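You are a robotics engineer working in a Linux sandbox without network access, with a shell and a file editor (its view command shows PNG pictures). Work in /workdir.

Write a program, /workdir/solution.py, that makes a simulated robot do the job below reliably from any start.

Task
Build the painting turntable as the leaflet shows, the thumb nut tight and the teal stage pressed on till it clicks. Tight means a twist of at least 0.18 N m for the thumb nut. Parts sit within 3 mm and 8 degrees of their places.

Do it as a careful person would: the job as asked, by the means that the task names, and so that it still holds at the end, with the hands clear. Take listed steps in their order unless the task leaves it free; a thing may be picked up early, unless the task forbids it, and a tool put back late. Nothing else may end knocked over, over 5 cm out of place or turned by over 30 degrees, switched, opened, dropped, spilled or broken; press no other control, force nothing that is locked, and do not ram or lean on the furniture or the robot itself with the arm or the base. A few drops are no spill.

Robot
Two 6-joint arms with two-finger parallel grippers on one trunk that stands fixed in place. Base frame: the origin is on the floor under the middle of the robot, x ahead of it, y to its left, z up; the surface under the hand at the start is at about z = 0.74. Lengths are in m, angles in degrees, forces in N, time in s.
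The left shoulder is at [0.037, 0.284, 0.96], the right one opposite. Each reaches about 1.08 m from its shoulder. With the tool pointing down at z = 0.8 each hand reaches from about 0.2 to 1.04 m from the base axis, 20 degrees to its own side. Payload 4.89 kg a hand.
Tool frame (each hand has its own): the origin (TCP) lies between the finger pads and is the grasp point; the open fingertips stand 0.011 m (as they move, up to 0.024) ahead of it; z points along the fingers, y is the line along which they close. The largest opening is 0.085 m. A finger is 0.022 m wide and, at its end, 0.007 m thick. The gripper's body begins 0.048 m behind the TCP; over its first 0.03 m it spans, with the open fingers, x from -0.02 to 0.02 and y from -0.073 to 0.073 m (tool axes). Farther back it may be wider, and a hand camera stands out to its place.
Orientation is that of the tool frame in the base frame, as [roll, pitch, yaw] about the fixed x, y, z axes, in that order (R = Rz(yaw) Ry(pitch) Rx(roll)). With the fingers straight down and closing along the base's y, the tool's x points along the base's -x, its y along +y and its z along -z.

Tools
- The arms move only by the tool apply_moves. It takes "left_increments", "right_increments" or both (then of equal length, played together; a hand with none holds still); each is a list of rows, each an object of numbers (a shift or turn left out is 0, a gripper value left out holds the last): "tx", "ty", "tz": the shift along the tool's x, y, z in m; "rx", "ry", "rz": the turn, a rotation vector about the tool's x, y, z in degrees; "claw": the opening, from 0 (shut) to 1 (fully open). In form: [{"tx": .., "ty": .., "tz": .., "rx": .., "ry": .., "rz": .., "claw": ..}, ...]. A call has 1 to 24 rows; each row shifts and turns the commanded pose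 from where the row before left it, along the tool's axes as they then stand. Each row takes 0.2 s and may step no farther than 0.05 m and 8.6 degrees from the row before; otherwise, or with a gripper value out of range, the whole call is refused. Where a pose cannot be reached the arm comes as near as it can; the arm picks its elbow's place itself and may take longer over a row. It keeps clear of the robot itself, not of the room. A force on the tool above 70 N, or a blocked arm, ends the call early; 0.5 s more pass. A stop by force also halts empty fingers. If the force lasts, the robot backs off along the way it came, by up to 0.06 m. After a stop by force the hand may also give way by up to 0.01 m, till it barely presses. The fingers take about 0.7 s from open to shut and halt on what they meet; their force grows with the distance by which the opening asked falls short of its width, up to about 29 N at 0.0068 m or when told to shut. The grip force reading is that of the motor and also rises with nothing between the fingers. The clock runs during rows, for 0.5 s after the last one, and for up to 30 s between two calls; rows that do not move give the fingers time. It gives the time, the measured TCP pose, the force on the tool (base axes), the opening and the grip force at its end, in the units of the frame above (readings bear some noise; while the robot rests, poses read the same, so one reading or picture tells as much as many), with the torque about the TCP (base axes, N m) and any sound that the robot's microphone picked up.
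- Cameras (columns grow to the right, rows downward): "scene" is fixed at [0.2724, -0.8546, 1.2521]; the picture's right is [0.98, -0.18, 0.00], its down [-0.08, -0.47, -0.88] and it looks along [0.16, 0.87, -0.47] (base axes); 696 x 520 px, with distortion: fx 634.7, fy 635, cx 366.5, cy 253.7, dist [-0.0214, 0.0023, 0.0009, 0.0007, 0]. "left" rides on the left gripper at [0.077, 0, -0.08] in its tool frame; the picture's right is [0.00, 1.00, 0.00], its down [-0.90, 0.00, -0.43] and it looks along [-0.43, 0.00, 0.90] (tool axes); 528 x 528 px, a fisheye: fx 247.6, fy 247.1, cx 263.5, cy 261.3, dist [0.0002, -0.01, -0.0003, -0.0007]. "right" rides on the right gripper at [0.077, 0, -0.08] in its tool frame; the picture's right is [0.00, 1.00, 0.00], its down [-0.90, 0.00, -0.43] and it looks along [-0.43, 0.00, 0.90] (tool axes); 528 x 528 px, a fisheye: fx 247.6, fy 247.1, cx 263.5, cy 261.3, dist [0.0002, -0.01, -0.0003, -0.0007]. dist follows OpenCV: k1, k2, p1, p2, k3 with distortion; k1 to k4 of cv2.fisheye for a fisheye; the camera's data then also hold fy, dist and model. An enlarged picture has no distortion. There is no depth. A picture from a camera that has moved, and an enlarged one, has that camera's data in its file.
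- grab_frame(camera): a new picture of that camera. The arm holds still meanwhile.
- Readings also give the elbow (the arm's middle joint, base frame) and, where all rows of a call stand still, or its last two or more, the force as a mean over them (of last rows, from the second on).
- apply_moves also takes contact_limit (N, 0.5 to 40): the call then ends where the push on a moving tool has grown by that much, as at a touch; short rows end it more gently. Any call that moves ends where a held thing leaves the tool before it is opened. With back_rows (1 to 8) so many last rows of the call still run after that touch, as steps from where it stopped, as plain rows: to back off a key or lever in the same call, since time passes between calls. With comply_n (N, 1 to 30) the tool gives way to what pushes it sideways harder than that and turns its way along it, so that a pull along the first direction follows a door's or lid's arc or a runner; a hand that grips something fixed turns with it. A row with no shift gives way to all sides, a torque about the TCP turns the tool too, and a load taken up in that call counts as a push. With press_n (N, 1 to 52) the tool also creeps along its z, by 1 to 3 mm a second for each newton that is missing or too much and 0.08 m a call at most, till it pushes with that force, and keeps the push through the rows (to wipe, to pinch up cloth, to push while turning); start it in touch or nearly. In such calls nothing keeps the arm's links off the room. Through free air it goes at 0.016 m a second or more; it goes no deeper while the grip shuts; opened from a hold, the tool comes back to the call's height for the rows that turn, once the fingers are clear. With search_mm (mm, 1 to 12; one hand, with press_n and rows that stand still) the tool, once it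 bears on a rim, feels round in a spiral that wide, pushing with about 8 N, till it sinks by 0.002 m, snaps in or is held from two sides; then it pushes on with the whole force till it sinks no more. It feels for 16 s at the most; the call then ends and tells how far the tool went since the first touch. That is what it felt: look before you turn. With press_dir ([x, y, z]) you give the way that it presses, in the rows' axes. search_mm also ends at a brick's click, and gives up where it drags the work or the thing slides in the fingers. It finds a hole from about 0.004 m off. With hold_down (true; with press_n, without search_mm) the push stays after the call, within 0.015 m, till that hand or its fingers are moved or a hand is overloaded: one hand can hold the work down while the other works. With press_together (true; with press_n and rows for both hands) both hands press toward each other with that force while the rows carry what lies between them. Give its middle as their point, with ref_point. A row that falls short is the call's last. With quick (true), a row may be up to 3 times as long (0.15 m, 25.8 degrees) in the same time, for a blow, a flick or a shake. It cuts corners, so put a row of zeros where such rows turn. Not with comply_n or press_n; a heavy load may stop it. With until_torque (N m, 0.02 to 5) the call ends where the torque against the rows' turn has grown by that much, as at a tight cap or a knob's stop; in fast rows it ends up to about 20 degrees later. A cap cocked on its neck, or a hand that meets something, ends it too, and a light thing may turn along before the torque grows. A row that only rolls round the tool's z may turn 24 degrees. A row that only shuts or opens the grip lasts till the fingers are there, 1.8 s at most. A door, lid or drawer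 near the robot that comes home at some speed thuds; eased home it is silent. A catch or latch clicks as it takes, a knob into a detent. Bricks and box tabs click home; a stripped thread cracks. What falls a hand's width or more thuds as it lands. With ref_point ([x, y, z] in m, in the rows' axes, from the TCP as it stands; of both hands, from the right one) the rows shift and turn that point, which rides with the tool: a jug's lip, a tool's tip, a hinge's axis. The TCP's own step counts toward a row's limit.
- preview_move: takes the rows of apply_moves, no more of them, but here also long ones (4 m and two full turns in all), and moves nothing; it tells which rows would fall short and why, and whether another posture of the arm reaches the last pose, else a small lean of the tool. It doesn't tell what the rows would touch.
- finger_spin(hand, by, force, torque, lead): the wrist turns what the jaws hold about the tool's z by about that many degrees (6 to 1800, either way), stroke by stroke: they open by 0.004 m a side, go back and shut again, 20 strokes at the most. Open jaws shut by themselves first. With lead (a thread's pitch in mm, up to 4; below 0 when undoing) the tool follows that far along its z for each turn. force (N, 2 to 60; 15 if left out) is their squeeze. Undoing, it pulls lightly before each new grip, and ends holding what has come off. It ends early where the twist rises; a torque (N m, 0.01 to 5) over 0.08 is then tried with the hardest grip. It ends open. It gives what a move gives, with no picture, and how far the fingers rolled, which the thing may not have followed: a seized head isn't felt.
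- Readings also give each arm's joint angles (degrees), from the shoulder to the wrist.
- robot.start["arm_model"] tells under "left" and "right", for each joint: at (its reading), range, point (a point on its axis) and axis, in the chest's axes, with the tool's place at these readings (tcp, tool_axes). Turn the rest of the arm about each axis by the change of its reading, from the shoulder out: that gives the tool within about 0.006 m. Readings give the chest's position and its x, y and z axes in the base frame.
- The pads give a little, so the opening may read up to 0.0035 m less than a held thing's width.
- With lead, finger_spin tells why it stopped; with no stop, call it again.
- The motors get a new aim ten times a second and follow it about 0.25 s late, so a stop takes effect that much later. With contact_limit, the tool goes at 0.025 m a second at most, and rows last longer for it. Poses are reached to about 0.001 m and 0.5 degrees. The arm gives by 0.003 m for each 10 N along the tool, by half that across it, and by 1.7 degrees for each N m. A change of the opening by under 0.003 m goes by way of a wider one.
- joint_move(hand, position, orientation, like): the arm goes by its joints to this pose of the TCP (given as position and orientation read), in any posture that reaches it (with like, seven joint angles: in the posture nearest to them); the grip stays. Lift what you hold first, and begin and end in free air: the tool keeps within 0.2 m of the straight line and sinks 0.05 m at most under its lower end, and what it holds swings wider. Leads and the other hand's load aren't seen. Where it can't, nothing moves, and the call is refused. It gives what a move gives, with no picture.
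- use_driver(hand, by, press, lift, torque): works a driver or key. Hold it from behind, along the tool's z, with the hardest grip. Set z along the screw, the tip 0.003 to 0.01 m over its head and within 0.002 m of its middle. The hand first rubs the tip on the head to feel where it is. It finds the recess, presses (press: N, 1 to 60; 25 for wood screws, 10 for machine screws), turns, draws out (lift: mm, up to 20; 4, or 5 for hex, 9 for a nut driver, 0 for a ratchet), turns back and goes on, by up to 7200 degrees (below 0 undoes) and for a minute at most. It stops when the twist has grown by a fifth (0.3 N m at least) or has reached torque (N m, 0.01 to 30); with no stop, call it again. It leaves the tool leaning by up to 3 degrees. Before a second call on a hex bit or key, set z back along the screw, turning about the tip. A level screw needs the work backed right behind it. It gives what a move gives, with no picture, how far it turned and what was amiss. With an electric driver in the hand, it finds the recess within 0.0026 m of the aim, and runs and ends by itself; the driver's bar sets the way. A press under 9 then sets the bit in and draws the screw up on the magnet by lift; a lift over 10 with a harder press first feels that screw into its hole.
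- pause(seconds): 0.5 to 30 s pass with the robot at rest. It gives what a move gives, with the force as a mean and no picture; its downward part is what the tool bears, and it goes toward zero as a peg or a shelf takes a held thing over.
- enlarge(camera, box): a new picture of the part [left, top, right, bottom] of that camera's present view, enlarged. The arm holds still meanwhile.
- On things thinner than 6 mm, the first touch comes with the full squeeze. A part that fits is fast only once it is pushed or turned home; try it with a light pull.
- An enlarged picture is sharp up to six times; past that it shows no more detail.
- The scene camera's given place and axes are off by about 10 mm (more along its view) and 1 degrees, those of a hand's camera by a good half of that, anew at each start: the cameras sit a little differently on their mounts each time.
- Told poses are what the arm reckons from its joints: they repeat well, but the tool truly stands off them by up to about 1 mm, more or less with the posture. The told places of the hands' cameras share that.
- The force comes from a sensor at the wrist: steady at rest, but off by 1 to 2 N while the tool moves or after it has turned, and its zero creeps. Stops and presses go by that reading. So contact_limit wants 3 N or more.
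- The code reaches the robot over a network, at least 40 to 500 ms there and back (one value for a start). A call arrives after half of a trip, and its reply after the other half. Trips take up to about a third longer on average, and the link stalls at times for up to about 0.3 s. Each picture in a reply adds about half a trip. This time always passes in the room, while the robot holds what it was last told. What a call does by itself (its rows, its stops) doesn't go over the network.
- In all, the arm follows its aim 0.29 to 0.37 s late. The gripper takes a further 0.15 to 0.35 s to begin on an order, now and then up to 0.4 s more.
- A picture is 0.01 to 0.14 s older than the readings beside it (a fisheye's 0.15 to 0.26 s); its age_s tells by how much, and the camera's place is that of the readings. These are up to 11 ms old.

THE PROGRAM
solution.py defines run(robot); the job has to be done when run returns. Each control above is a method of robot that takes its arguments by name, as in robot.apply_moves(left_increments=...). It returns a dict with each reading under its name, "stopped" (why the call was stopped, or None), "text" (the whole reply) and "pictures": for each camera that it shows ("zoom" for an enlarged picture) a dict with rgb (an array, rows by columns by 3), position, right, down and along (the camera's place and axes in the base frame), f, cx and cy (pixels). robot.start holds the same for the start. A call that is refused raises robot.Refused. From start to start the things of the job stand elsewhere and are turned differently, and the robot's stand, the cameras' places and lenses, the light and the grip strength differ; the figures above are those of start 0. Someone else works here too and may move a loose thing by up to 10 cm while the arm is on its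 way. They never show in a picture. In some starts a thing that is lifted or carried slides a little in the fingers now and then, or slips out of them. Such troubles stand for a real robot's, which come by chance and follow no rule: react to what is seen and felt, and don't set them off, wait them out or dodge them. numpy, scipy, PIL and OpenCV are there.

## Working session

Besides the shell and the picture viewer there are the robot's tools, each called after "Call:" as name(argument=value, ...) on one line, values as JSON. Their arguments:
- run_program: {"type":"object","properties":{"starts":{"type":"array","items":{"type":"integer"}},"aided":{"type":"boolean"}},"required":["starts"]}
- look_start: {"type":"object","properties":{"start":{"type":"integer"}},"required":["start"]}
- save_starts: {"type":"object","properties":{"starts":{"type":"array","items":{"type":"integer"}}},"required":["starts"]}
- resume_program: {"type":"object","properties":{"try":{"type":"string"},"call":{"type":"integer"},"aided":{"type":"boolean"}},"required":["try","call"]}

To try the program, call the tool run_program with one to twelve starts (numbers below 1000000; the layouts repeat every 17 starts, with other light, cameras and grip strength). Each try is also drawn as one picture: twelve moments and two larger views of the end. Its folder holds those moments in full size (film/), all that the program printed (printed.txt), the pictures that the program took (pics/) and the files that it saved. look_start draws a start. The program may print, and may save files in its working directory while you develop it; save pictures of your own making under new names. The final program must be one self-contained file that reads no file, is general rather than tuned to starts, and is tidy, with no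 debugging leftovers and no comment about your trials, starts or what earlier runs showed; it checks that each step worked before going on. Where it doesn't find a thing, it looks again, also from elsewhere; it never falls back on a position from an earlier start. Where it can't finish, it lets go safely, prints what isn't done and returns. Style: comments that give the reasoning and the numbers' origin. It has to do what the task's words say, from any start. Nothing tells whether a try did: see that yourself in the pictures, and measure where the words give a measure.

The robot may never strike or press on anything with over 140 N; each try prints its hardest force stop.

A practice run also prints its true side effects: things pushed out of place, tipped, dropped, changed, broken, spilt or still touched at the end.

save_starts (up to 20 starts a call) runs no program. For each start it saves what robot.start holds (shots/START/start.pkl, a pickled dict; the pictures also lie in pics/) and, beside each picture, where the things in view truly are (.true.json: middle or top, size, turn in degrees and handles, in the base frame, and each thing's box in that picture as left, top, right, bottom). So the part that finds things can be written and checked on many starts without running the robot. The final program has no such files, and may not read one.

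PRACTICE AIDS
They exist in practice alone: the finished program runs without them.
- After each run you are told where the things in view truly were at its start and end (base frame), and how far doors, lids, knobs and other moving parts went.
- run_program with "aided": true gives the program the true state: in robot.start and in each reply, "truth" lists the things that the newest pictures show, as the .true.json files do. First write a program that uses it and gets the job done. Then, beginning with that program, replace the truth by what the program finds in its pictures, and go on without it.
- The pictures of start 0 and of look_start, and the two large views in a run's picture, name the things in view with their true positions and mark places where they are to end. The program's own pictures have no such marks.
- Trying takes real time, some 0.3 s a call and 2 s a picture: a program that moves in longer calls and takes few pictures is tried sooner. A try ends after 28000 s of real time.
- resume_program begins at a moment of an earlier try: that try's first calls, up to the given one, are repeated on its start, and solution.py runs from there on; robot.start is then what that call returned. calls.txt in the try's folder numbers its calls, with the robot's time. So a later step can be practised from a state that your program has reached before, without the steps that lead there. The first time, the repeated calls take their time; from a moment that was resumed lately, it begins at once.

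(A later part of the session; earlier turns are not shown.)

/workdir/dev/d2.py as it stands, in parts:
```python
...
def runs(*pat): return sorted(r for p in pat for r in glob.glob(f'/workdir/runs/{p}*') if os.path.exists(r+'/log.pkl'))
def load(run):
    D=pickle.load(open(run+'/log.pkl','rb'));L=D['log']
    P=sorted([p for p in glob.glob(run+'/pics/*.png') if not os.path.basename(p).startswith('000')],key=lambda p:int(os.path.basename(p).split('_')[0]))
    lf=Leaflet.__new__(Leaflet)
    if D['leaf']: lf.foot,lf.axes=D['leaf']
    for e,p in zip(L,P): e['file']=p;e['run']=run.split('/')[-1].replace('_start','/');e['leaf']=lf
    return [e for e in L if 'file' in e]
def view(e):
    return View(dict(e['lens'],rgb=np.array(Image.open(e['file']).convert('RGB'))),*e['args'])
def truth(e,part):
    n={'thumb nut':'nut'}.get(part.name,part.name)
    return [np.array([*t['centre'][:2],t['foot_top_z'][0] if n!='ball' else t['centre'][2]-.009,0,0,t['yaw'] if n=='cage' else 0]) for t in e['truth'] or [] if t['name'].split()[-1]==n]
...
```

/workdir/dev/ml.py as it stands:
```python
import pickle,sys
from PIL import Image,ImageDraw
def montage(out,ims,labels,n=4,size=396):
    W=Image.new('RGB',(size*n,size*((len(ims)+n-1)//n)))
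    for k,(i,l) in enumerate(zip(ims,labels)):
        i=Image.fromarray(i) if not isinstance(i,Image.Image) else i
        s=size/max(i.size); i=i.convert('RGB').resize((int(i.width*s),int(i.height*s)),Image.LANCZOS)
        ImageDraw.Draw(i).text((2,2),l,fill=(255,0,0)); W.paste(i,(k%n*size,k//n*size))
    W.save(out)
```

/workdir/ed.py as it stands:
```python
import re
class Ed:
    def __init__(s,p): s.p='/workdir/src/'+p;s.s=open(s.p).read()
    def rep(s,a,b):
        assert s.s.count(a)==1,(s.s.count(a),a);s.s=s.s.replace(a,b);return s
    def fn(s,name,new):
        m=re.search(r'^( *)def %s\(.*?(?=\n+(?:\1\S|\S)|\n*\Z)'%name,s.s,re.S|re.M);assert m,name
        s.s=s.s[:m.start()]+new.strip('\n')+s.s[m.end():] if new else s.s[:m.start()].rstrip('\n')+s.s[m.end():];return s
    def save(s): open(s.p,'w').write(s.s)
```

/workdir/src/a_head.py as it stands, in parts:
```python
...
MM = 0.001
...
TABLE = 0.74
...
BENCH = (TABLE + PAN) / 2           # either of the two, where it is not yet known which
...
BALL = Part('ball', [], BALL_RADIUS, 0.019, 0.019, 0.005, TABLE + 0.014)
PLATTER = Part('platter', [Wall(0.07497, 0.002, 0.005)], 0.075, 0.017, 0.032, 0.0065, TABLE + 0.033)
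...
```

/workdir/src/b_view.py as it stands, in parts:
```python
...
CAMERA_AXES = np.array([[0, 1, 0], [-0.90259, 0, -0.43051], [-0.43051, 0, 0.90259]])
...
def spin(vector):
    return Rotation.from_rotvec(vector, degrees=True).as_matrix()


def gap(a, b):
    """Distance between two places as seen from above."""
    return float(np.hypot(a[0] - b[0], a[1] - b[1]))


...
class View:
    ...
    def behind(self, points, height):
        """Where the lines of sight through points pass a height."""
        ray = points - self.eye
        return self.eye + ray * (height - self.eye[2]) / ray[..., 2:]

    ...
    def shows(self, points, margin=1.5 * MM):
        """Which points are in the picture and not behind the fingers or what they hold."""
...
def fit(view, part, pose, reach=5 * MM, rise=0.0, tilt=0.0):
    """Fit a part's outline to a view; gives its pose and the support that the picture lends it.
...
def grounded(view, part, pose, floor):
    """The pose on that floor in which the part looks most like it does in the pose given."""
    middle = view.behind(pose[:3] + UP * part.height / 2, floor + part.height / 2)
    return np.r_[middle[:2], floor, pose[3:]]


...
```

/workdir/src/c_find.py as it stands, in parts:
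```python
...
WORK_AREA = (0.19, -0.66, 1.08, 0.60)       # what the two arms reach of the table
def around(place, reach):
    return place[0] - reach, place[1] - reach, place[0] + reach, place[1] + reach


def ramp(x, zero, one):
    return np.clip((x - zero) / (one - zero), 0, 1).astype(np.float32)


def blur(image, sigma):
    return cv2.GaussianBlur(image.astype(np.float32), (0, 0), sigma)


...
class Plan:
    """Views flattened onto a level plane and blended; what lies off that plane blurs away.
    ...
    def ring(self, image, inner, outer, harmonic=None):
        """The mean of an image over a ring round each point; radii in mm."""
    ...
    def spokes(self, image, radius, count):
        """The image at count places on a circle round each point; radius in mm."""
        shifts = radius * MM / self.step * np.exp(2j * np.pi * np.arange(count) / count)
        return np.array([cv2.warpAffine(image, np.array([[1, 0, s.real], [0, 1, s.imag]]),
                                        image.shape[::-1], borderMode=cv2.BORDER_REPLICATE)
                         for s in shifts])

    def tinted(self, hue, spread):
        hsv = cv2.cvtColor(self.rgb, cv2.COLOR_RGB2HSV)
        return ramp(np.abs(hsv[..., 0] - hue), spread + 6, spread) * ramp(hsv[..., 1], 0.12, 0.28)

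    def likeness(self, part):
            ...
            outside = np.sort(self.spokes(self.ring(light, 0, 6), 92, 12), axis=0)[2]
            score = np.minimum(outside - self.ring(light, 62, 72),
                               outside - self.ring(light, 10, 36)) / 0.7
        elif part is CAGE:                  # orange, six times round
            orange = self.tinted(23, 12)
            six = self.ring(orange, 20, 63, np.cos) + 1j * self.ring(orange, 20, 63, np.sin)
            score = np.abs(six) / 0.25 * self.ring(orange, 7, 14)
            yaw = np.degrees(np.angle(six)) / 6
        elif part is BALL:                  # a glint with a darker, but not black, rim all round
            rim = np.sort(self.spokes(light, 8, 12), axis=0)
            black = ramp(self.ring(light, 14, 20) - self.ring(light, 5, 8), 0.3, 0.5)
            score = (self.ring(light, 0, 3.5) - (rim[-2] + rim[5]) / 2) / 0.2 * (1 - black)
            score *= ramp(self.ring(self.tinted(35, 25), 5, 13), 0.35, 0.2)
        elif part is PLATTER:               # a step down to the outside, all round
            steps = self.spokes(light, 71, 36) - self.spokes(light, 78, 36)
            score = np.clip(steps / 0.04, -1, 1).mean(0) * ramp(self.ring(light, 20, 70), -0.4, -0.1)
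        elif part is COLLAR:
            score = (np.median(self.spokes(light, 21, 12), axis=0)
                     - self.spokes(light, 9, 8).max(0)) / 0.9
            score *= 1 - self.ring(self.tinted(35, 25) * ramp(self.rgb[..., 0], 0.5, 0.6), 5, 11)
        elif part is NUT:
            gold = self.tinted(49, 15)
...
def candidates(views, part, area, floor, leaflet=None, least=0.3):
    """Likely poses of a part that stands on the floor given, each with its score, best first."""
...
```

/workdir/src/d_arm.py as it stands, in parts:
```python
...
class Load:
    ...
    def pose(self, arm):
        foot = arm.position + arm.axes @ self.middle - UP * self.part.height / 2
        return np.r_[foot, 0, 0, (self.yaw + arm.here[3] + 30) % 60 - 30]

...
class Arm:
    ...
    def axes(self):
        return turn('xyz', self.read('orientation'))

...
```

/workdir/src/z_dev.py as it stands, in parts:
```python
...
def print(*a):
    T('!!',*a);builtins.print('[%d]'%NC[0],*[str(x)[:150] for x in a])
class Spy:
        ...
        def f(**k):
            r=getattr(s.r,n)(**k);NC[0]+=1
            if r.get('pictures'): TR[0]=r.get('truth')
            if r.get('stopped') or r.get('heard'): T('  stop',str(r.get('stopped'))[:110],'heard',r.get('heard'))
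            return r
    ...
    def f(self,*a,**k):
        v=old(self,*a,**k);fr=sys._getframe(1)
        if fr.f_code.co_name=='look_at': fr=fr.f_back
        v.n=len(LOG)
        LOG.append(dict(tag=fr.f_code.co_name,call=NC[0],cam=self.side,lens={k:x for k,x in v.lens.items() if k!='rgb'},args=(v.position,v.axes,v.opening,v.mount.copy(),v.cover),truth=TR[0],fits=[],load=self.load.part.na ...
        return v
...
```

View /workdir/m1.png

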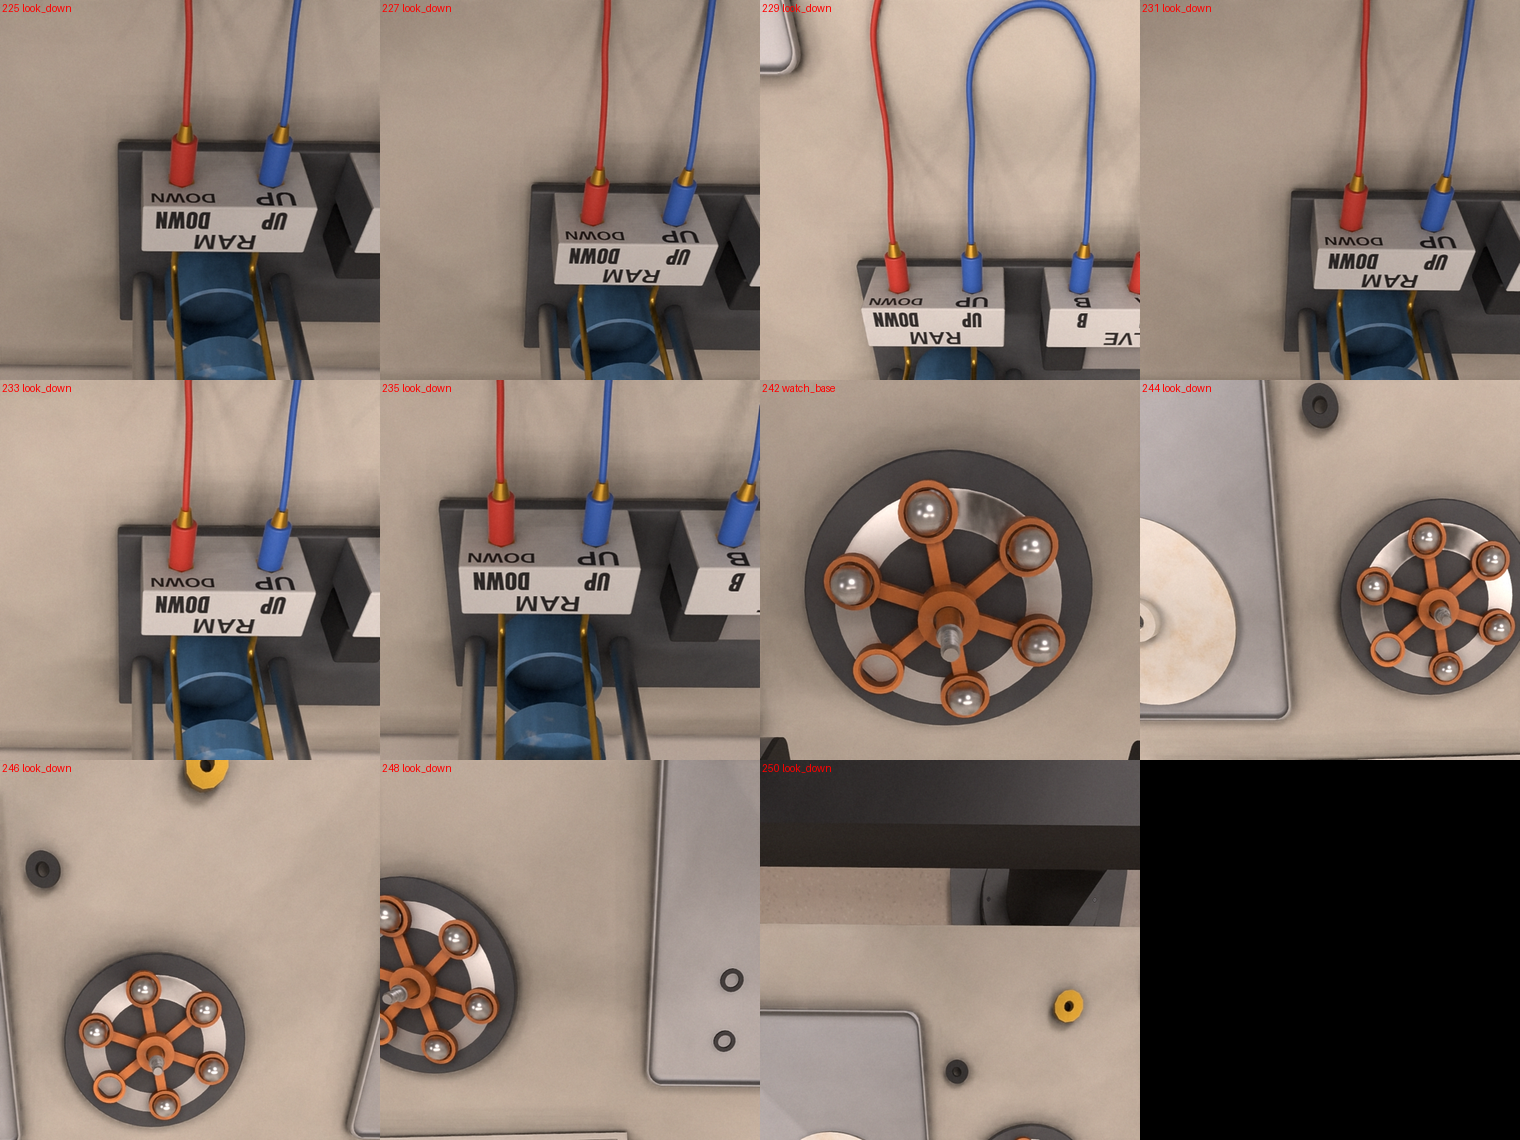

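```bash
cd /workdir; awk -F'[][ ]' '$2>=60 && $2<=222' runs/015_start19/trace.txt | grep -E "pick_out" | cut -c1-150; python3 - <<'EOF'
import sys; sys.path.insert(0,'/workdir/dev')
from d2 import *
L=load('/workdir/runs/015_start19')
print([(e['call'],e['tag'][:6],np.round(e['args'][0][:2],2).tolist()) for e in L if 60<=e['call']<=225 and e['tag'] in('look_down',)])
EOF
```

```text
[67 130]   fit pick_out ball sc 1.63 sup 0.85 [281.7  25.  726. ]  d [ -2.9  -3.6 -16. ] err [ -2.3  -3.  -13.5] tilt 0
[67 130]   fit pick_out ball sc 1.55 sup 0.52 [408.2  75.1 734.2]  d [-0.8 -2.9 -7.8] err [-1.8 -3.9 -5.3] tilt 0
[69 132]   fit pick_out ball sc 0.99 sup 0.85 [410.   78.3 738.2]  d [ 1.7  0.2 -3.8] err [ 0.  -0.7 -1.3] tilt 0
[90 170]   fit pick_out ball sc 1.70 sup 0.54 [247.4  42.5 757.4]  d [ 1.6  2.4 15.4] err [ 3.4  2.5 17.9] tilt 0
[90 170]   fit pick_out ball sc 1.64 sup 0.33 [283.2  30.  721.5]  d [ -2.1   2.2 -20.5] err [ -0.8   2.  -18. ] tilt 0
[92 172]   fit pick_out ball sc 1.28 sup 0.88 [284.4  27.4 738.8]  d [ 0.8  0.  -3.2] err [ 0.4 -0.6 -0.7] tilt 0
[92 172]   fit pick_out ball sc 1.14 sup 0.85 [244.3  40.  739.5]  d [-0.7  0.7 -2.5] err [ 0.3  0.  -0. ] tilt 0
[112 208]   fit pick_out ball sc 1.84 sup 0.56 [531.2  74.4 754. ]  d [-4.6 -2.1 12. ] err [-4.8 -2.6 14.5] tilt 0
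[114 211]   fit pick_out ball sc 0.94 sup 0.79 [536.   77.1 738.8]  d [-0.5  0.9 -3.2] err [-0.   0.1 -0.7] tilt 0
[133 246]   fit pick_out ball sc 1.69 sup 0.29 [243.7  43.4 737.8]  d [-1.8  2.9 -4.2] err [-0.3  3.4 -1.7] tilt 0
[135 249]   fit pick_out ball sc 1.57 sup 0.85 [634.5 323.7 731. ]  d [  5.   -0.3 -11. ] err [ 3.5 -2.3 -8.5] tilt 0
[135 249]   fit pick_out ball sc 0.78 sup 0.29 [737.2 428.1 749.7]  d [-9.  -4.1  7.7] err [106.2 102.1  10.2] tilt 0
[138 256]   fit pick_out ball sc 1.64 sup 0.62 [629.8 324.9 741. ]  d [-0.4  0.8 -1. ] err [-1.2 -1.1  1.5] tilt 0
[159 299]   fit pick_out ball sc 1.86 sup 0.46 [456.  375.8 733.7]  d [-0.2  4.6 -8.3] err [ 0.   2.8 -5.8] tilt 0
[161 302]   fit pick_out ball sc 1.47 sup 0.65 [457.1 373.7 734.5]  d [ 1.8  2.7 -7.5] err [ 1.1  0.7 -5. ] tilt 0
[191 374]   fit pick_out ball sc 1.75 sup 0.44 [455.4 376.6 740.9]  d [-1.4  5.7 -1.1] err [-1.6  3.6  1.4] tilt 1
[193 376]   fit pick_out ball sc 1.48 sup 0.83 [459.7 373.  730.8]  d [  3.6   2.4 -11.2] err [ 2.7  0.  -8.7] tilt 1
[213 420]   fit pick_out ball sc 1.44 sup 0.33 [771.  399.2 735.8]  d [ 4.5 -7.5 -6.2] err [293.  421.2 -17.7] tilt 0
[213 420]   fit pick_out ball sc 1.25 sup 0.21 [717.8 385.8 760.6]  d [-10.9   7.7  18.6] err [239.8 407.8   7.1] tilt 0
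[213 420]   fit pick_out ball sc 1.02 sup 0.35 [724.4 450.9 741.9]  d [-4.2  4.8 -0.1] err [246.4 472.9 -11.6] tilt 0
[213 420]   fit pick_out ball sc 0.86 sup 0.23 [795.8 451.5 728.7]  d [  7.6   0.1 -13.3] err [317.8 473.5 -24.8] tilt 0
[213 420]   fit pick_out ball sc 0.81 sup 0.33 [748.9 382.8 736.1]  d [-0.7 -6.9 -5.9] err [270.9 404.8 -17.4] tilt 0
[213 420]   fit pick_out ball sc 0.53 sup 0.33 [773.1 620.  735.5]  d [ 5.   0.9 -6.5] err [295.1 642.  -18. ] tilt 0
[215 422]   fit pick_out ball sc 1.50 sup 0.40 [757.6 434.  756.9]  d [-12.4  -4.5  14.9] err [279.6 456.    3.4] tilt 0
[215 422]   fit pick_out ball sc 1.08 sup 0.38 [739.3 480.3 724.8]  d [  7.2   6.2 -17.2] err [261.3 502.3 -28.7] tilt 0
[215 422]   fit pick_out ball sc 1.05 sup 0.17 [801.5 468.6 725.6]  d [ 10.7  -2.4 -16.4] err [323.5 490.6 -27.9] tilt 0
[215 422]   fit pick_out ball sc 0.83 sup 0.27 [757.6 419.9 730.3]  d [  4.6  -1.6 -11.7] err [279.6 441.9 -23.2] tilt 0
[215 422]   fit pick_out ball sc 0.61 sup 0.25 [787.1 400.6 743. ]  d [-3.7 -7.   1. ] err [309.1 422.6 -10.5] tilt 0
[215 422]   fit pick_out ball sc 0.60 sup 0.29 [829.1 414.2 737.9]  d [-0.4 -2.7 -4.1] err [351.1 436.2 -15.6] tilt 0
[217 425]   fit pick_out ball sc 0.88 sup 0.44 [752.9 740.8 749.3]  d [-2.2 -4.8  7.3] err [274.9 762.8  -4.2] tilt 0
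[217 425]   fit pick_out ball sc 0.75 sup 0.44 [833.9 786.7 722.5]  d [ 24.   14.1 -19.5] err [355.9 808.7 -31. ] tilt 0
[217 425]   fit pick_out ball sc 0.48 sup 0.27 [775.2 615.  737.8]  d [ 3.2 -1.5 -4.2] err [297.2 637.  -15.7] tilt 0
[217 425]   fit pick_out ball sc 0.42 sup 0.27 [795.  737.  736.5]  d [ 6.  -3.2 -5.5] err [317. 759. -17.] tilt 0
[217 425]   fit pick_out ball sc 0.40 sup 0.23 [766.  736.6 751.3]  d [-6.1 -9.8  9.3] err [288.  758.6  -2.2] tilt 0
[219 428]   fit pick_out ball sc 1.60 sup 0.35 [778.3 448.  732.6]  d [ 7.2 -2.  -9.4] err [300.3 470.  -20.9] tilt 0
[219 428]   fit pick_out ball sc 1.06 sup 0.29 [721.4 482.3 752.2]  d [-11.8  -2.4  10.2] err [243.4 504.3  -1.3] tilt 0
[219 428]   fit pick_out ball sc 0.92 sup 0.27 [793.3 475.  735.2]  d [ 0.6 -2.8 -6.8] err [315.3 497.  -18.3] tilt 0
[219 428]   fit pick_out ball sc 0.85 sup 0.33 [749.4 431.8 742. ]  d [-4.7 -1.2 -0. ] err [271.4 453.8 -11.5] tilt 0
[219 428]   fit pick_out ball sc 0.57 sup 0.19 [793.4 409.8 737. ]  d [ 1.5 -4.7 -5. ] err [315.4 431.8 -16.5] tilt 0
[219 428]   fit pick_out ball sc 0.50 sup 0.40 [828.1 490.6 736.6]  d [ 1.4  7.4 -5.4] err [350.1 512.6 -16.9] tilt 0
[221 430]   fit pick_out ball sc 1.51 sup 0.44 [782.5 416.9 728.2]  d [ 12.4  -7.7 -13.8] err [304.5 438.9 -25.3] tilt 0
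[221 430]   fit pick_out ball sc 1.35 sup 0.25 [771.  436.5 741.8]  d [ 1.6  0.3 -0.2] err [293.  458.5 -11.7] tilt 0
[221 430]   fit pick_out ball sc 1.15 sup 0.31 [735.3 395.7 744.9]  d [2.9 0.5 2.9] err [257.3 417.7  -8.6] tilt 0
[221 430]   fit pick_out ball sc 1.08 sup 0.35 [737.3 463.3 727.8]  d [  5.    3.2 -14.2] err [259.3 485.3 -25.7] tilt 0
[221 430]   fit pick_out ball sc 0.98 sup 0.25 [793.2 455.7 736.7]  d [ 2.2 -6.7 -5.3] err [315.2 477.7 -16.8] tilt 0
[221 430]   fit pick_out ball sc 0.96 sup 0.35 [785.5 404.5 732.3]  d [14.6  3.1 -9.7] err [307.5 426.5 -21.2] tilt 0
[(67, 'look_d', [0.41, 0.11]), (90, 'look_d', [0.37, 0.06]), (112, 'look_d', [0.54, 0.11]), (133, 'look_d', [0.37, 0.08]), (135, 'look_d', [0.57, 0.36]), (159, 'look_d', [0.45, 0.41]), (191, 'look_d', [0.46, 0.41]), (213, 'look_d', [0.57, 0.56]), (215, 'look_d', [0.57, 0.42]), (217, 'look_d', [0.57, 0.58]), (219, 'look_d', [0.57, 0.37]), (221, 'look_d', [0.57, 0.48]), (223, 'look_d', [0.57, 0.43]), (225, 'look_d', [0.57, 0.39])]
```

```bash
cd /workdir; cat > dev/t_hb.py <<'EOF'
import sys; sys.path.insert(0,'/workdir/dev')
from d2 import *
from multiprocessing import Pool
def glintv(view, pose):
    plan = Plan([view], pose[2] + 0.011, around(pose, 0.01), 0.25 * MM)
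    spots = cv2.morphologyEx(plan.rgb[..., 2], cv2.MORPH_TOPHAT,cv2.getStructuringElement(cv2.MORPH_ELLIPSE, (17, 17)))
    return spots[norm(plan.points[..., :2] - pose[:2], axis=2) < 4 * MM].max()
def one(r):
    out=[]
    for e in load(r):
        if e['tag']!='look_down': continue
        v=view(e);L=v.lens;h,w=v.rgb.shape[:2]
        d=np.array([(w/2-L['cx'])/L['f'],(h/2-L['cy'])/L['f'],1])@(v.axes@spin(v.mount[3:])@CAMERA_AXES.T).T
        place=v.behind(v.eye+d,TABLE)
        if not v.mount.any(): continue
        tb=[t for t in truth(e,BALL)];ax=e['axis']
        C=candidates([v],BALL,around(place,.155),BENCH,e['leaf'])
        for t in tb:
            if gap(t,ax)>.08 and gap(t,place)<.11 and v.shows(t[None,:3])[0] and not any(gap(t,p)<.01 for s,p in C): out.append((e['run'],e['call'],-1,t,0,0,0,0,Plan([v],.753,around(t,.03),.0006).rgb))
        for s,p in C:
            if gap(p,ax)<.08: continue
            tr=any(gap(t,p)<.01 for t in tb)
            g=glintv(v,p)
            if g<.18 and not tr: continue
            q,sup=fit(v,BALL,p,rise=.003);q=grounded(v,BALL,q,BENCH)
            t=min(tb,key=lambda t:gap(t,p)) if tb else p
            out.append((e['run'],e['call'],int(tr),p,s,g,sup,(gap(t,p),gap(t,q)),Plan([v],.753,around(p,.03),.0006).rgb))
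    return out
if __name__=='__main__':
    O=sum(Pool(2).map(one,runs('014','015')),[]);pickle.dump(O,open('/tmp/hb.pkl','wb'))
    for k in(1,0):
        A=np.array([o[4:7] for o in O if o[2]==k]);print(k,len(A));print(np.percentile(A,[0,2,10,50,90,98,100],axis=0).T)
    print(np.percentile(np.array([o[7] for o in O if o[2]==1])*1e3,[50,90,98,100],axis=0).T)
    print([(o[0],o[1],o[3][:2]) for o in O if o[2]==-1])
EOF
OMP_NUM_THREADS=1 python3 dev/t_hb.py
```

```text
1 123
[[0.39 0.82 1.07 1.65 1.89 2.   2.15]
 [0.09 0.21 0.3  0.63 0.73 0.8  0.91]
 [0.23 0.28 0.38 0.54 0.89 0.96 1.  ]]
0 216
[[0.3  0.31 0.43 0.81 1.4  1.56 1.66]
 [0.18 0.18 0.2  0.33 0.56 0.71 0.81]
 [0.1  0.12 0.17 0.29 0.4  0.44 0.48]]
[[1.21 2.3  3.24 3.67]
 [2.29 4.76 5.65 6.3 ]]
[]
```

```bash
cd /workdir; python3 - <<'EOF'
import sys; sys.path.insert(0,'/workdir/dev')
from d2 import *
O=pickle.load(open('/tmp/hb.pkl','rb'))
T=sorted([o for o in O if o[2]==1],key=lambda o:o[4])[:48]
F=sorted([o for o in O if o[2]==0],key=lambda o:-o[4])
F=[o for o in F if o[0]!='015/19'][:48]+[o for o in F if o[0]=='015/19'][:48:4]
montage('m1.png',[np.clip(o[8]*170,0,255).astype(np.uint8) for o in T+F],['%d %.1f g%.2f s%.2f\n%s %d'%(o[2],o[4],o[5],o[6],o[0][2:],o[1]) for o in T+F],12,125)
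EOF
```

```text
(no output)
```

View /workdir/m1.png

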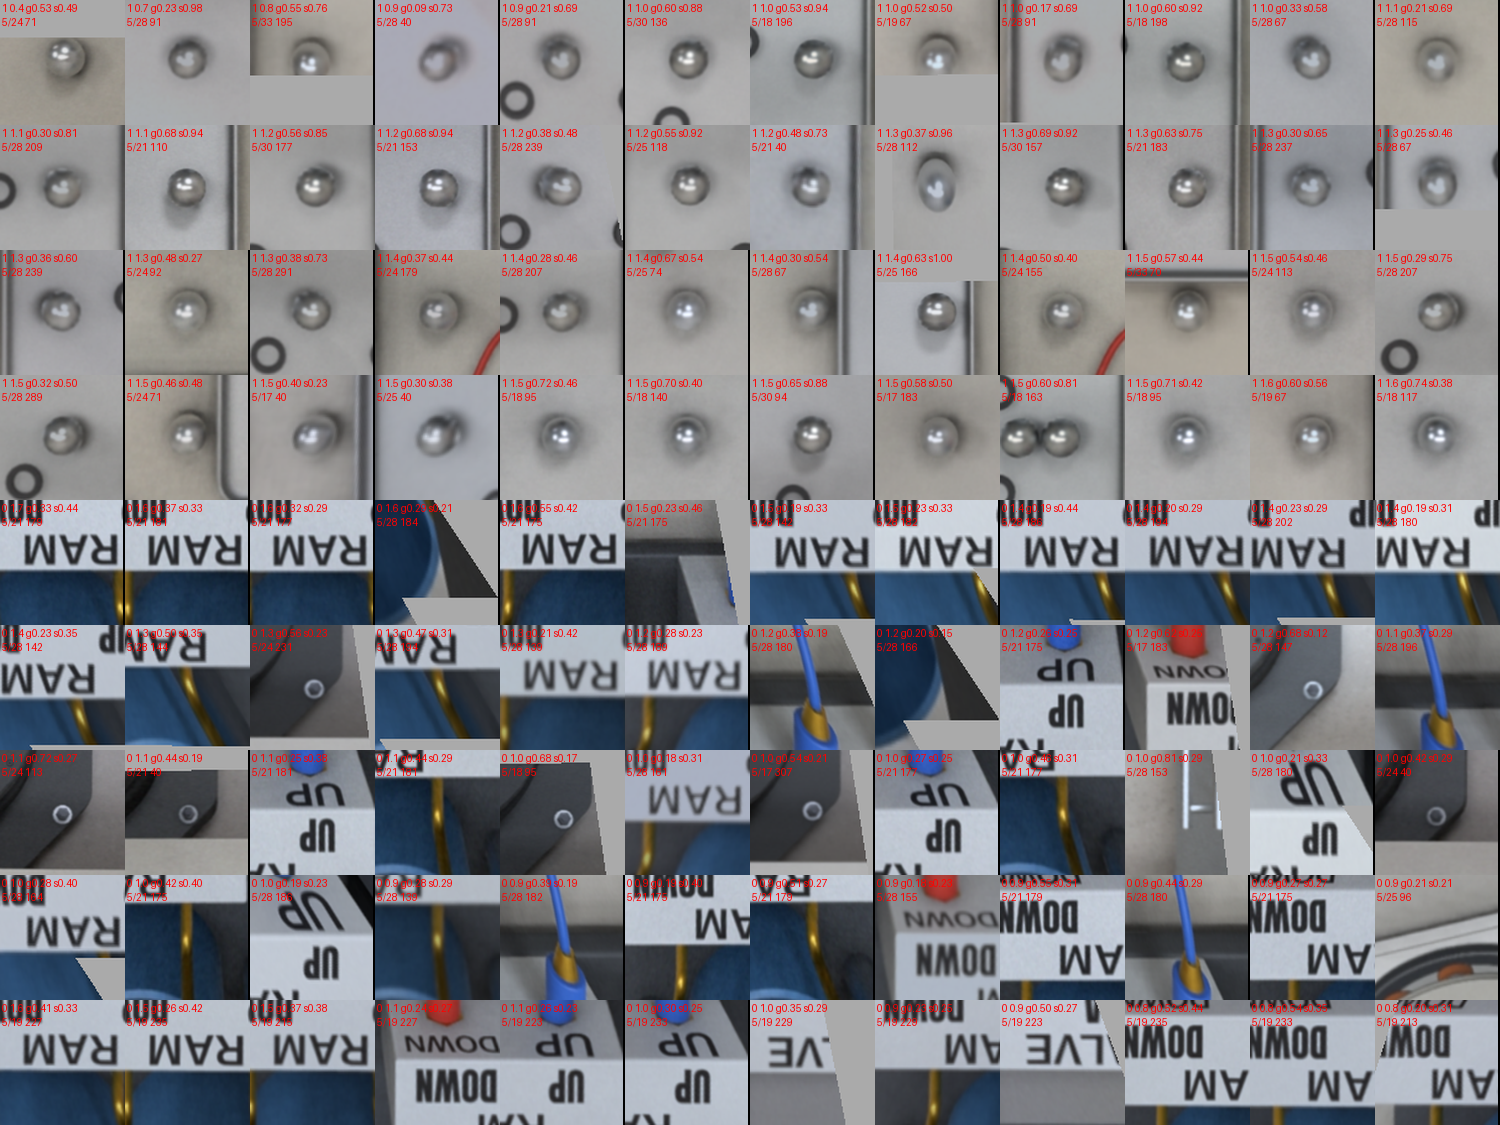

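```bash
cd /workdir; cat > /tmp/f.py <<'EOF'
import sys; sys.path.insert(0,'/workdir/dev')
from d2 import *
O=pickle.load(open('/tmp/hb.pkl','rb'))
def feat(rgb):
    g=np.log(blur(rgb.mean(2),1)+.02);n=g.shape[0];y,x=np.mgrid[:g.shape[0],:g.shape[1]];r=np.hypot(x-50,y-50)*.6
    gr=g[(r>17)&(r<25)];ins=g[(r<8.5)&(r>5.5)]
    prof=ndimage.mean(g,(r/1.5).astype(int),np.arange(40))[np.minimum((r/1.5).astype(int),39)]
    m=r<9
    return [np.median(gr),np.percentile(ins,5),np.percentile(ins,95),np.percentile(ins,95)-np.percentile(ins,5),np.percentile(ins,90)-np.median(gr),prof[m].var()/g[m].var(),np.median(np.abs(gr-np.median(gr)))]
for k in(1,0):
    A=np.array([feat(o[8]) for o in O if o[2]==k]);print(k);print(np.percentile(A,[0,1,3,10,50,90,97,99,100],axis=0).T)
    print(((A[:,1]>-1.1)&(A[:,3]<.7)&(A[:,4]<0)).mean())
EOF
python3 /tmp/f.py
```

```text
1
[[-0.23 -0.22 -0.2  -0.15 -0.07  0.01  0.03  0.03  0.04]
 [-1.05 -1.01 -0.9  -0.83 -0.69 -0.45 -0.41 -0.41 -0.39]
 [-0.34 -0.34 -0.32 -0.29 -0.23 -0.15 -0.08  0.02  0.04]
 [ 0.19  0.22  0.23  0.27  0.45  0.58  0.69  0.75  0.79]
 [-0.34 -0.33 -0.31 -0.29 -0.18 -0.06 -0.02 -0.02  0.02]
 [ 0.3   0.33  0.47  0.57  0.68  0.76  0.77  0.79  0.79]
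 [ 0.    0.01  0.01  0.02  0.03  0.07  0.11  0.17  0.21]]
0.967479674796748
0
[[-1.3  -1.26 -1.25 -1.17 -0.57  0.12  0.17  0.19  0.25]
 [-1.99 -1.85 -1.74 -1.5  -1.21 -0.9  -0.6  -0.49 -0.41]
 [-1.05 -0.94 -0.91 -0.83 -0.17  0.16  0.2   0.25  0.28]
 [ 0.23  0.27  0.39  0.47  0.99  1.39  1.56  1.6   1.6 ]
 [-0.53 -0.19 -0.08 -0.01  0.19  0.7   0.77  0.86  1.06]
 [ 0.03  0.07  0.09  0.1   0.22  0.52  0.62  0.69  0.73]
 [ 0.02  0.02  0.03  0.03  0.18  0.52  0.6   0.61  0.91]]
0.046296296296296294
scipy/ndimage/_measurements.py:810: RuntimeWarning: invalid value encountered in divide
  return sum / np.asanyarray(count).astype(np.float64)
```

```bash
cd /workdir; python3 - <<'EOF'
from ed import Ed
Ed('c_find.py').rep("""        elif part is BALL:                  # a glint with a darker, but not black, rim all round
            rim = np.sort(self.spokes(light, 8, 12), axis=0)
            black = ramp(self.ring(light, 14, 20) - self.ring(light, 5, 8), 0.3, 0.5)
            score = (self.ring(light, 0, 3.5) - (rim[-2] + rim[5]) / 2) / 0.2 * (1 - black)
""","""        elif part is BALL:                  # a glint with an evenly grey rim; O-rings are black
            rim = np.sort(self.spokes(light, 8, 12), axis=0)
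            darker = self.ring(light, 14, 20) - self.ring(light, 5, 8)
            score = (self.ring(light, 0, 3.5) - (rim[-2] + rim[5]) / 2) / 0.2
            score *= ramp(darker, 0.55, 0.35) * ramp(rim[-1] - rim[0], 0.8, 0.5)
            score *= ramp(self.ring(ramp(self.grey, 0.4, 0.3), 0, 8), 0.2, 0.05)
""").save()
EOF
cat > dev/t_hb.py <<'EOF'
import sys; sys.path.insert(0,'/workdir/dev')
from d2 import *
from multiprocessing import Pool
def one(r):
    out=[];LL=load(r)
    for e in LL:
        if e['tag'] not in('look_down','find'): continue
        if e['tag']=='find' and not any(f[0]=='ball' for f in e['fits']): continue
        v=view(e);L=v.lens;h,w=v.rgb.shape[:2]
        d=np.array([(w/2-L['cx'])/L['f'],(h/2-L['cy'])/L['f'],1])@(v.axes@spin(v.mount[3:])@CAMERA_AXES.T).T
        place=v.behind(v.eye+d,TABLE)
        if not v.mount.any() or e['axis'] is None: continue
        tb=[t for t in truth(e,BALL)];ax=e['axis'];R=.155 if e['tag']=='look_down' else .05
        C=candidates([v],BALL,around(place,R),BENCH,e['leaf'],least=.2)
        for t in tb:
            if gap(t,ax)>.08 and gap(t,place)<R-.03 and v.shows(t[None,:3])[0] and not any(gap(t,p)<.01 for s,p in C): out.append((e['run'],e['call'],1,t,0,e['tag'],Plan([v],.753,around(t,.03),.0006).rgb))
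        for s,p in C:
            if gap(p,ax)<.08: continue
            out.append((e['run'],e['call'],int(any(gap(t,p)<.01 for t in tb)),p,s,e['tag'],Plan([v],.753,around(p,.03),.0006).rgb))
    E=[e for e in LL if e['tag']=='survey'];M={e['cam']:e['args'][3] for e in LL};V=[view(e) for e in E]
    if r[-2:] in('22','32'): return []
    for v,e in zip(V,E): v.mount=M[e['cam']]
    tb=sum([truth(e,BALL) for e in E],[]);C=candidates(V,BALL,WORK_AREA,BENCH,E[0]['leaf'],least=.2);n=0
    for s,p in C:
        if gap(p,LL[-1]['axis'])<.08: continue
        tr=int(any(gap(t,p)<.012 for t in tb));n+=tr
        out.append((e['run'],0,tr,p,s,'survey',Plan(V,.753,around(p,.03),.0006).rgb))
    if n!=6: print(r,n)
    return out
if __name__=='__main__':
    O=sum(Pool(2).map(one,runs(*sys.argv[1:])),[]);pickle.dump(O,open('/tmp/hb.pkl','wb'));M=[]
    for tag in('survey','look_down','find'):
        T=sorted([o for o in O if o[2]==1 and o[5]==tag],key=lambda o:o[4]);F=sorted([o for o in O if o[2]==0 and o[5]==tag],key=lambda o:-o[4])
        print(tag,len(T),np.array([o[4] for o in T[:14]]),len(F),np.array([o[4] for o in F[:14]]));M+=T[:12]+F[:12]
    montage('m1.png',[np.clip(o[6]*170,0,255).astype(np.uint8) for o in M],['%d %.2f %s\n%s %d'%(o[2],o[4],o[5],o[0][2:],o[1]) for o in M],12,125)
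EOF
OMP_NUM_THREADS=1 python3 dev/t_hb.py 014 015
```

```text
/workdir/runs/014_start28 3
/workdir/runs/015_start28 4
survey 73 [0.21 0.21 0.21 0.32 0.34 0.47 0.48 0.5  0.52 0.54 0.54 0.56 0.56 0.56] 384 [0.84 0.84 0.8  0.77 0.76 0.63 0.61 0.6  0.59 0.56 0.54 0.54 0.53 0.52]
look_down 123 [0.39 0.66 0.9  0.94 0.99 1.05 1.1  1.13 1.23 1.26 1.26 1.29 1.29 1.29] 1059 [1.16 1.   0.95 0.89 0.88 0.85 0.83 0.83 0.82 0.81 0.76 0.72 0.72 0.71]
find 70 [0.6  0.67 0.67 0.72 0.75 0.77 0.8  0.84 0.84 0.88 0.89 0.9  0.94 0.94] 37 [0.82 0.66 0.63 0.53 0.49 0.46 0.44 0.43 0.38 0.37 0.37 0.36 0.36 0.35]
```

View /workdir/m1.png

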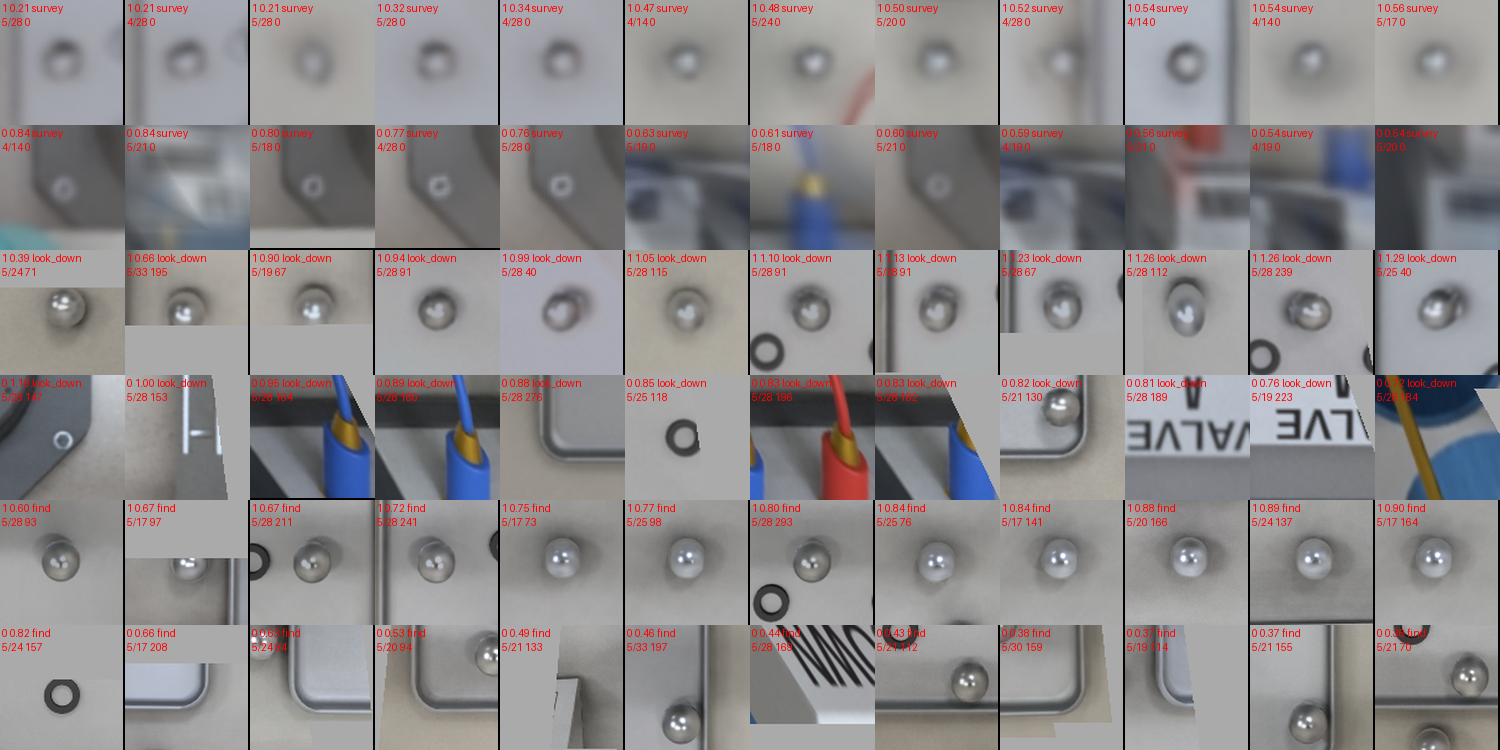

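```bash
cd /workdir; cat > /tmp/f.py <<'EOF'
import sys; sys.path.insert(0,'/workdir/dev')
from d2 import *
O=[o for o in pickle.load(open('/tmp/hb.pkl','rb')) if o[5]!='survey' and o[4]>.3]
def feat(rgb):
    g=np.log(blur(rgb.mean(2),1.5)+.02);y,x=np.mgrid[:g.shape[0],:g.shape[1]];r=np.hypot(x-50,y-50)*.6
    gr=g[(r>17)&(r<25)];ins=g[(r<8.5)&(r>5.5)]
    m=r<13
    X=np.polynomial.chebyshev.chebvander(r[m]/6.5-1,6);res=g[m]-X@np.linalg.lstsq(X,g[m])[0]
    m2=r<9;X=np.polynomial.chebyshev.chebvander(r[m2]/4.5-1,4);res2=g[m2]-X@np.linalg.lstsq(X,g[m2])[0]
    m=r<16;t=np.interp(r[m],(2,6,9,15),(1,0,0,.7))
    return [np.median(gr),np.percentile(g[r<8],25),1-res.var()/g[r<13].var(),1-res2.var()/g[m2].var(),np.corrcoef(t,g[m])[0,1]]
for k in(1,0):
    S=[o for o in O if o[2]==k]
    A=np.array([feat(o[6])+[o[4]] for o in S]);print(k,len(A));print(np.percentile(A,[0,1,3,10,50,90,97,99,100],axis=0).T)
    ok=(A[:,4]>.5)&(A[:,0]>-.4)&(A[:,1]>-.9)
    print(ok.sum())
    if k: M=[(S[i],A[i]) for i in np.argsort(A[:,4])[:12]]
    else: M+=[(S[i],A[i]) for i in np.argsort(-A[:,4])[:36]]
montage('m1.png',[np.clip(o[6]*170,0,255).astype(np.uint8) for o,a in M],['%d %.2f c%.2f\n g%.2f d%.2f'%(o[2],o[4],a[4],a[0],a[1]) for o,a in M],12,115)
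EOF
python3 /tmp/f.py
```

```text
1 193
[[-0.26 -0.23 -0.21 -0.17 -0.09 -0.    0.02  0.03  0.04]
 [-0.59 -0.56 -0.53 -0.48 -0.38 -0.28 -0.2  -0.16 -0.13]
 [ 0.16  0.22  0.24  0.3   0.53  0.74  0.8   0.84  0.87]
 [ 0.26  0.32  0.35  0.47  0.69  0.82  0.84  0.85  0.87]
 [-0.05  0.06  0.11  0.32  0.6   0.8   0.85  0.86  0.88]
 [ 0.39  0.66  0.75  0.97  1.5   1.85  1.98  2.02  2.15]]
137
0 598
[[-0.82 -0.64 -0.58 -0.5  -0.19 -0.02  0.04  0.13  0.16]
 [-0.87 -0.78 -0.71 -0.59 -0.27 -0.04  0.12  0.16  0.25]
 [ 0.01  0.04  0.06  0.09  0.13  0.24  0.29  0.34  0.6 ]
 [ 0.02  0.07  0.09  0.12  0.21  0.31  0.38  0.41  0.69]
 [-0.34 -0.21 -0.18 -0.12  0.07  0.26  0.34  0.52  0.64]
 [ 0.3   0.3   0.3   0.31  0.4   0.57  0.69  0.83  1.16]]
10
```

View /workdir/m1.png

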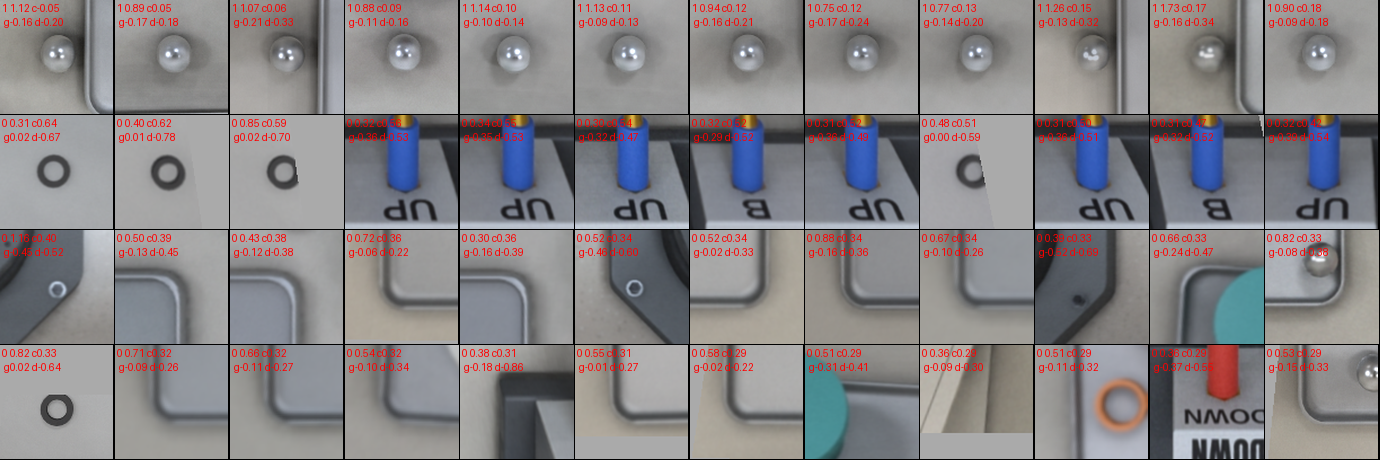

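```bash
cd /workdir; python3 - <<'EOF'
from ed import Ed
e=Ed('c_find.py')
a=e.s.index("        elif part is BALL:  ");b=e.s.index("        elif part is PLATTER:")
e.s=e.s[:a]+"""        elif part is BALL:                  # a glint in a round, grey disc; O-rings are black
            rim = np.sort(self.spokes(light, 8, 12), axis=0)
            score = (self.ring(light, 0, 3.5) - (rim[-2] + rim[5]) / 2) / 0.2
            bands = [self.ring(light, 4.5 * k ** 0.5, 4.5 * (k + 1) ** 0.5) for k in range(4)]
            variance = self.ring(light ** 2, 0, 9) - self.ring(light, 0, 9) ** 2
            score *= ramp(np.var(bands, axis=0) / (variance + 1e-4), 0.05, 0.35)
            score *= ramp(self.ring(ramp(self.grey, 0.5, 0.4), 4, 8), 0.4, 0.15)
            score *= ramp(self.ring(self.tinted(35, 25), 5, 13), 0.35, 0.2)
            score *= ramp(self.ring(np.ptp(self.rgb, axis=2), 0, 8), 0.3, 0.15)
"""+e.s[b:]
e.save()
EOF
OMP_NUM_THREADS=1 python3 dev/t_hb.py 014 015
```

```text
/workdir/runs/014_start28 2
/workdir/runs/015_start28 2
survey 70 [0.21 0.25 0.42 0.44 0.45 0.46 0.46 0.47 0.52 0.52 0.53 0.54 0.58 0.58] 252 [0.84 0.83 0.8  0.76 0.75 0.6  0.57 0.55 0.54 0.53 0.53 0.51 0.5  0.49]
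look_down 123 [0.34 0.77 0.99 1.02 1.05 1.13 1.16 1.19 1.26 1.26 1.29 1.29 1.29 1.31] 843 [1.18 1.16 1.13 1.13 1.1  1.09 1.09 1.09 1.08 1.07 1.07 1.07 1.07 1.07]
find 70 [0.4  0.56 0.66 0.75 0.75 0.77 0.84 0.84 0.88 0.89 0.89 0.9  0.91 0.94] 11 [0.53 0.32 0.31 0.31 0.23 0.23 0.23 0.22 0.22 0.22 0.21]
```

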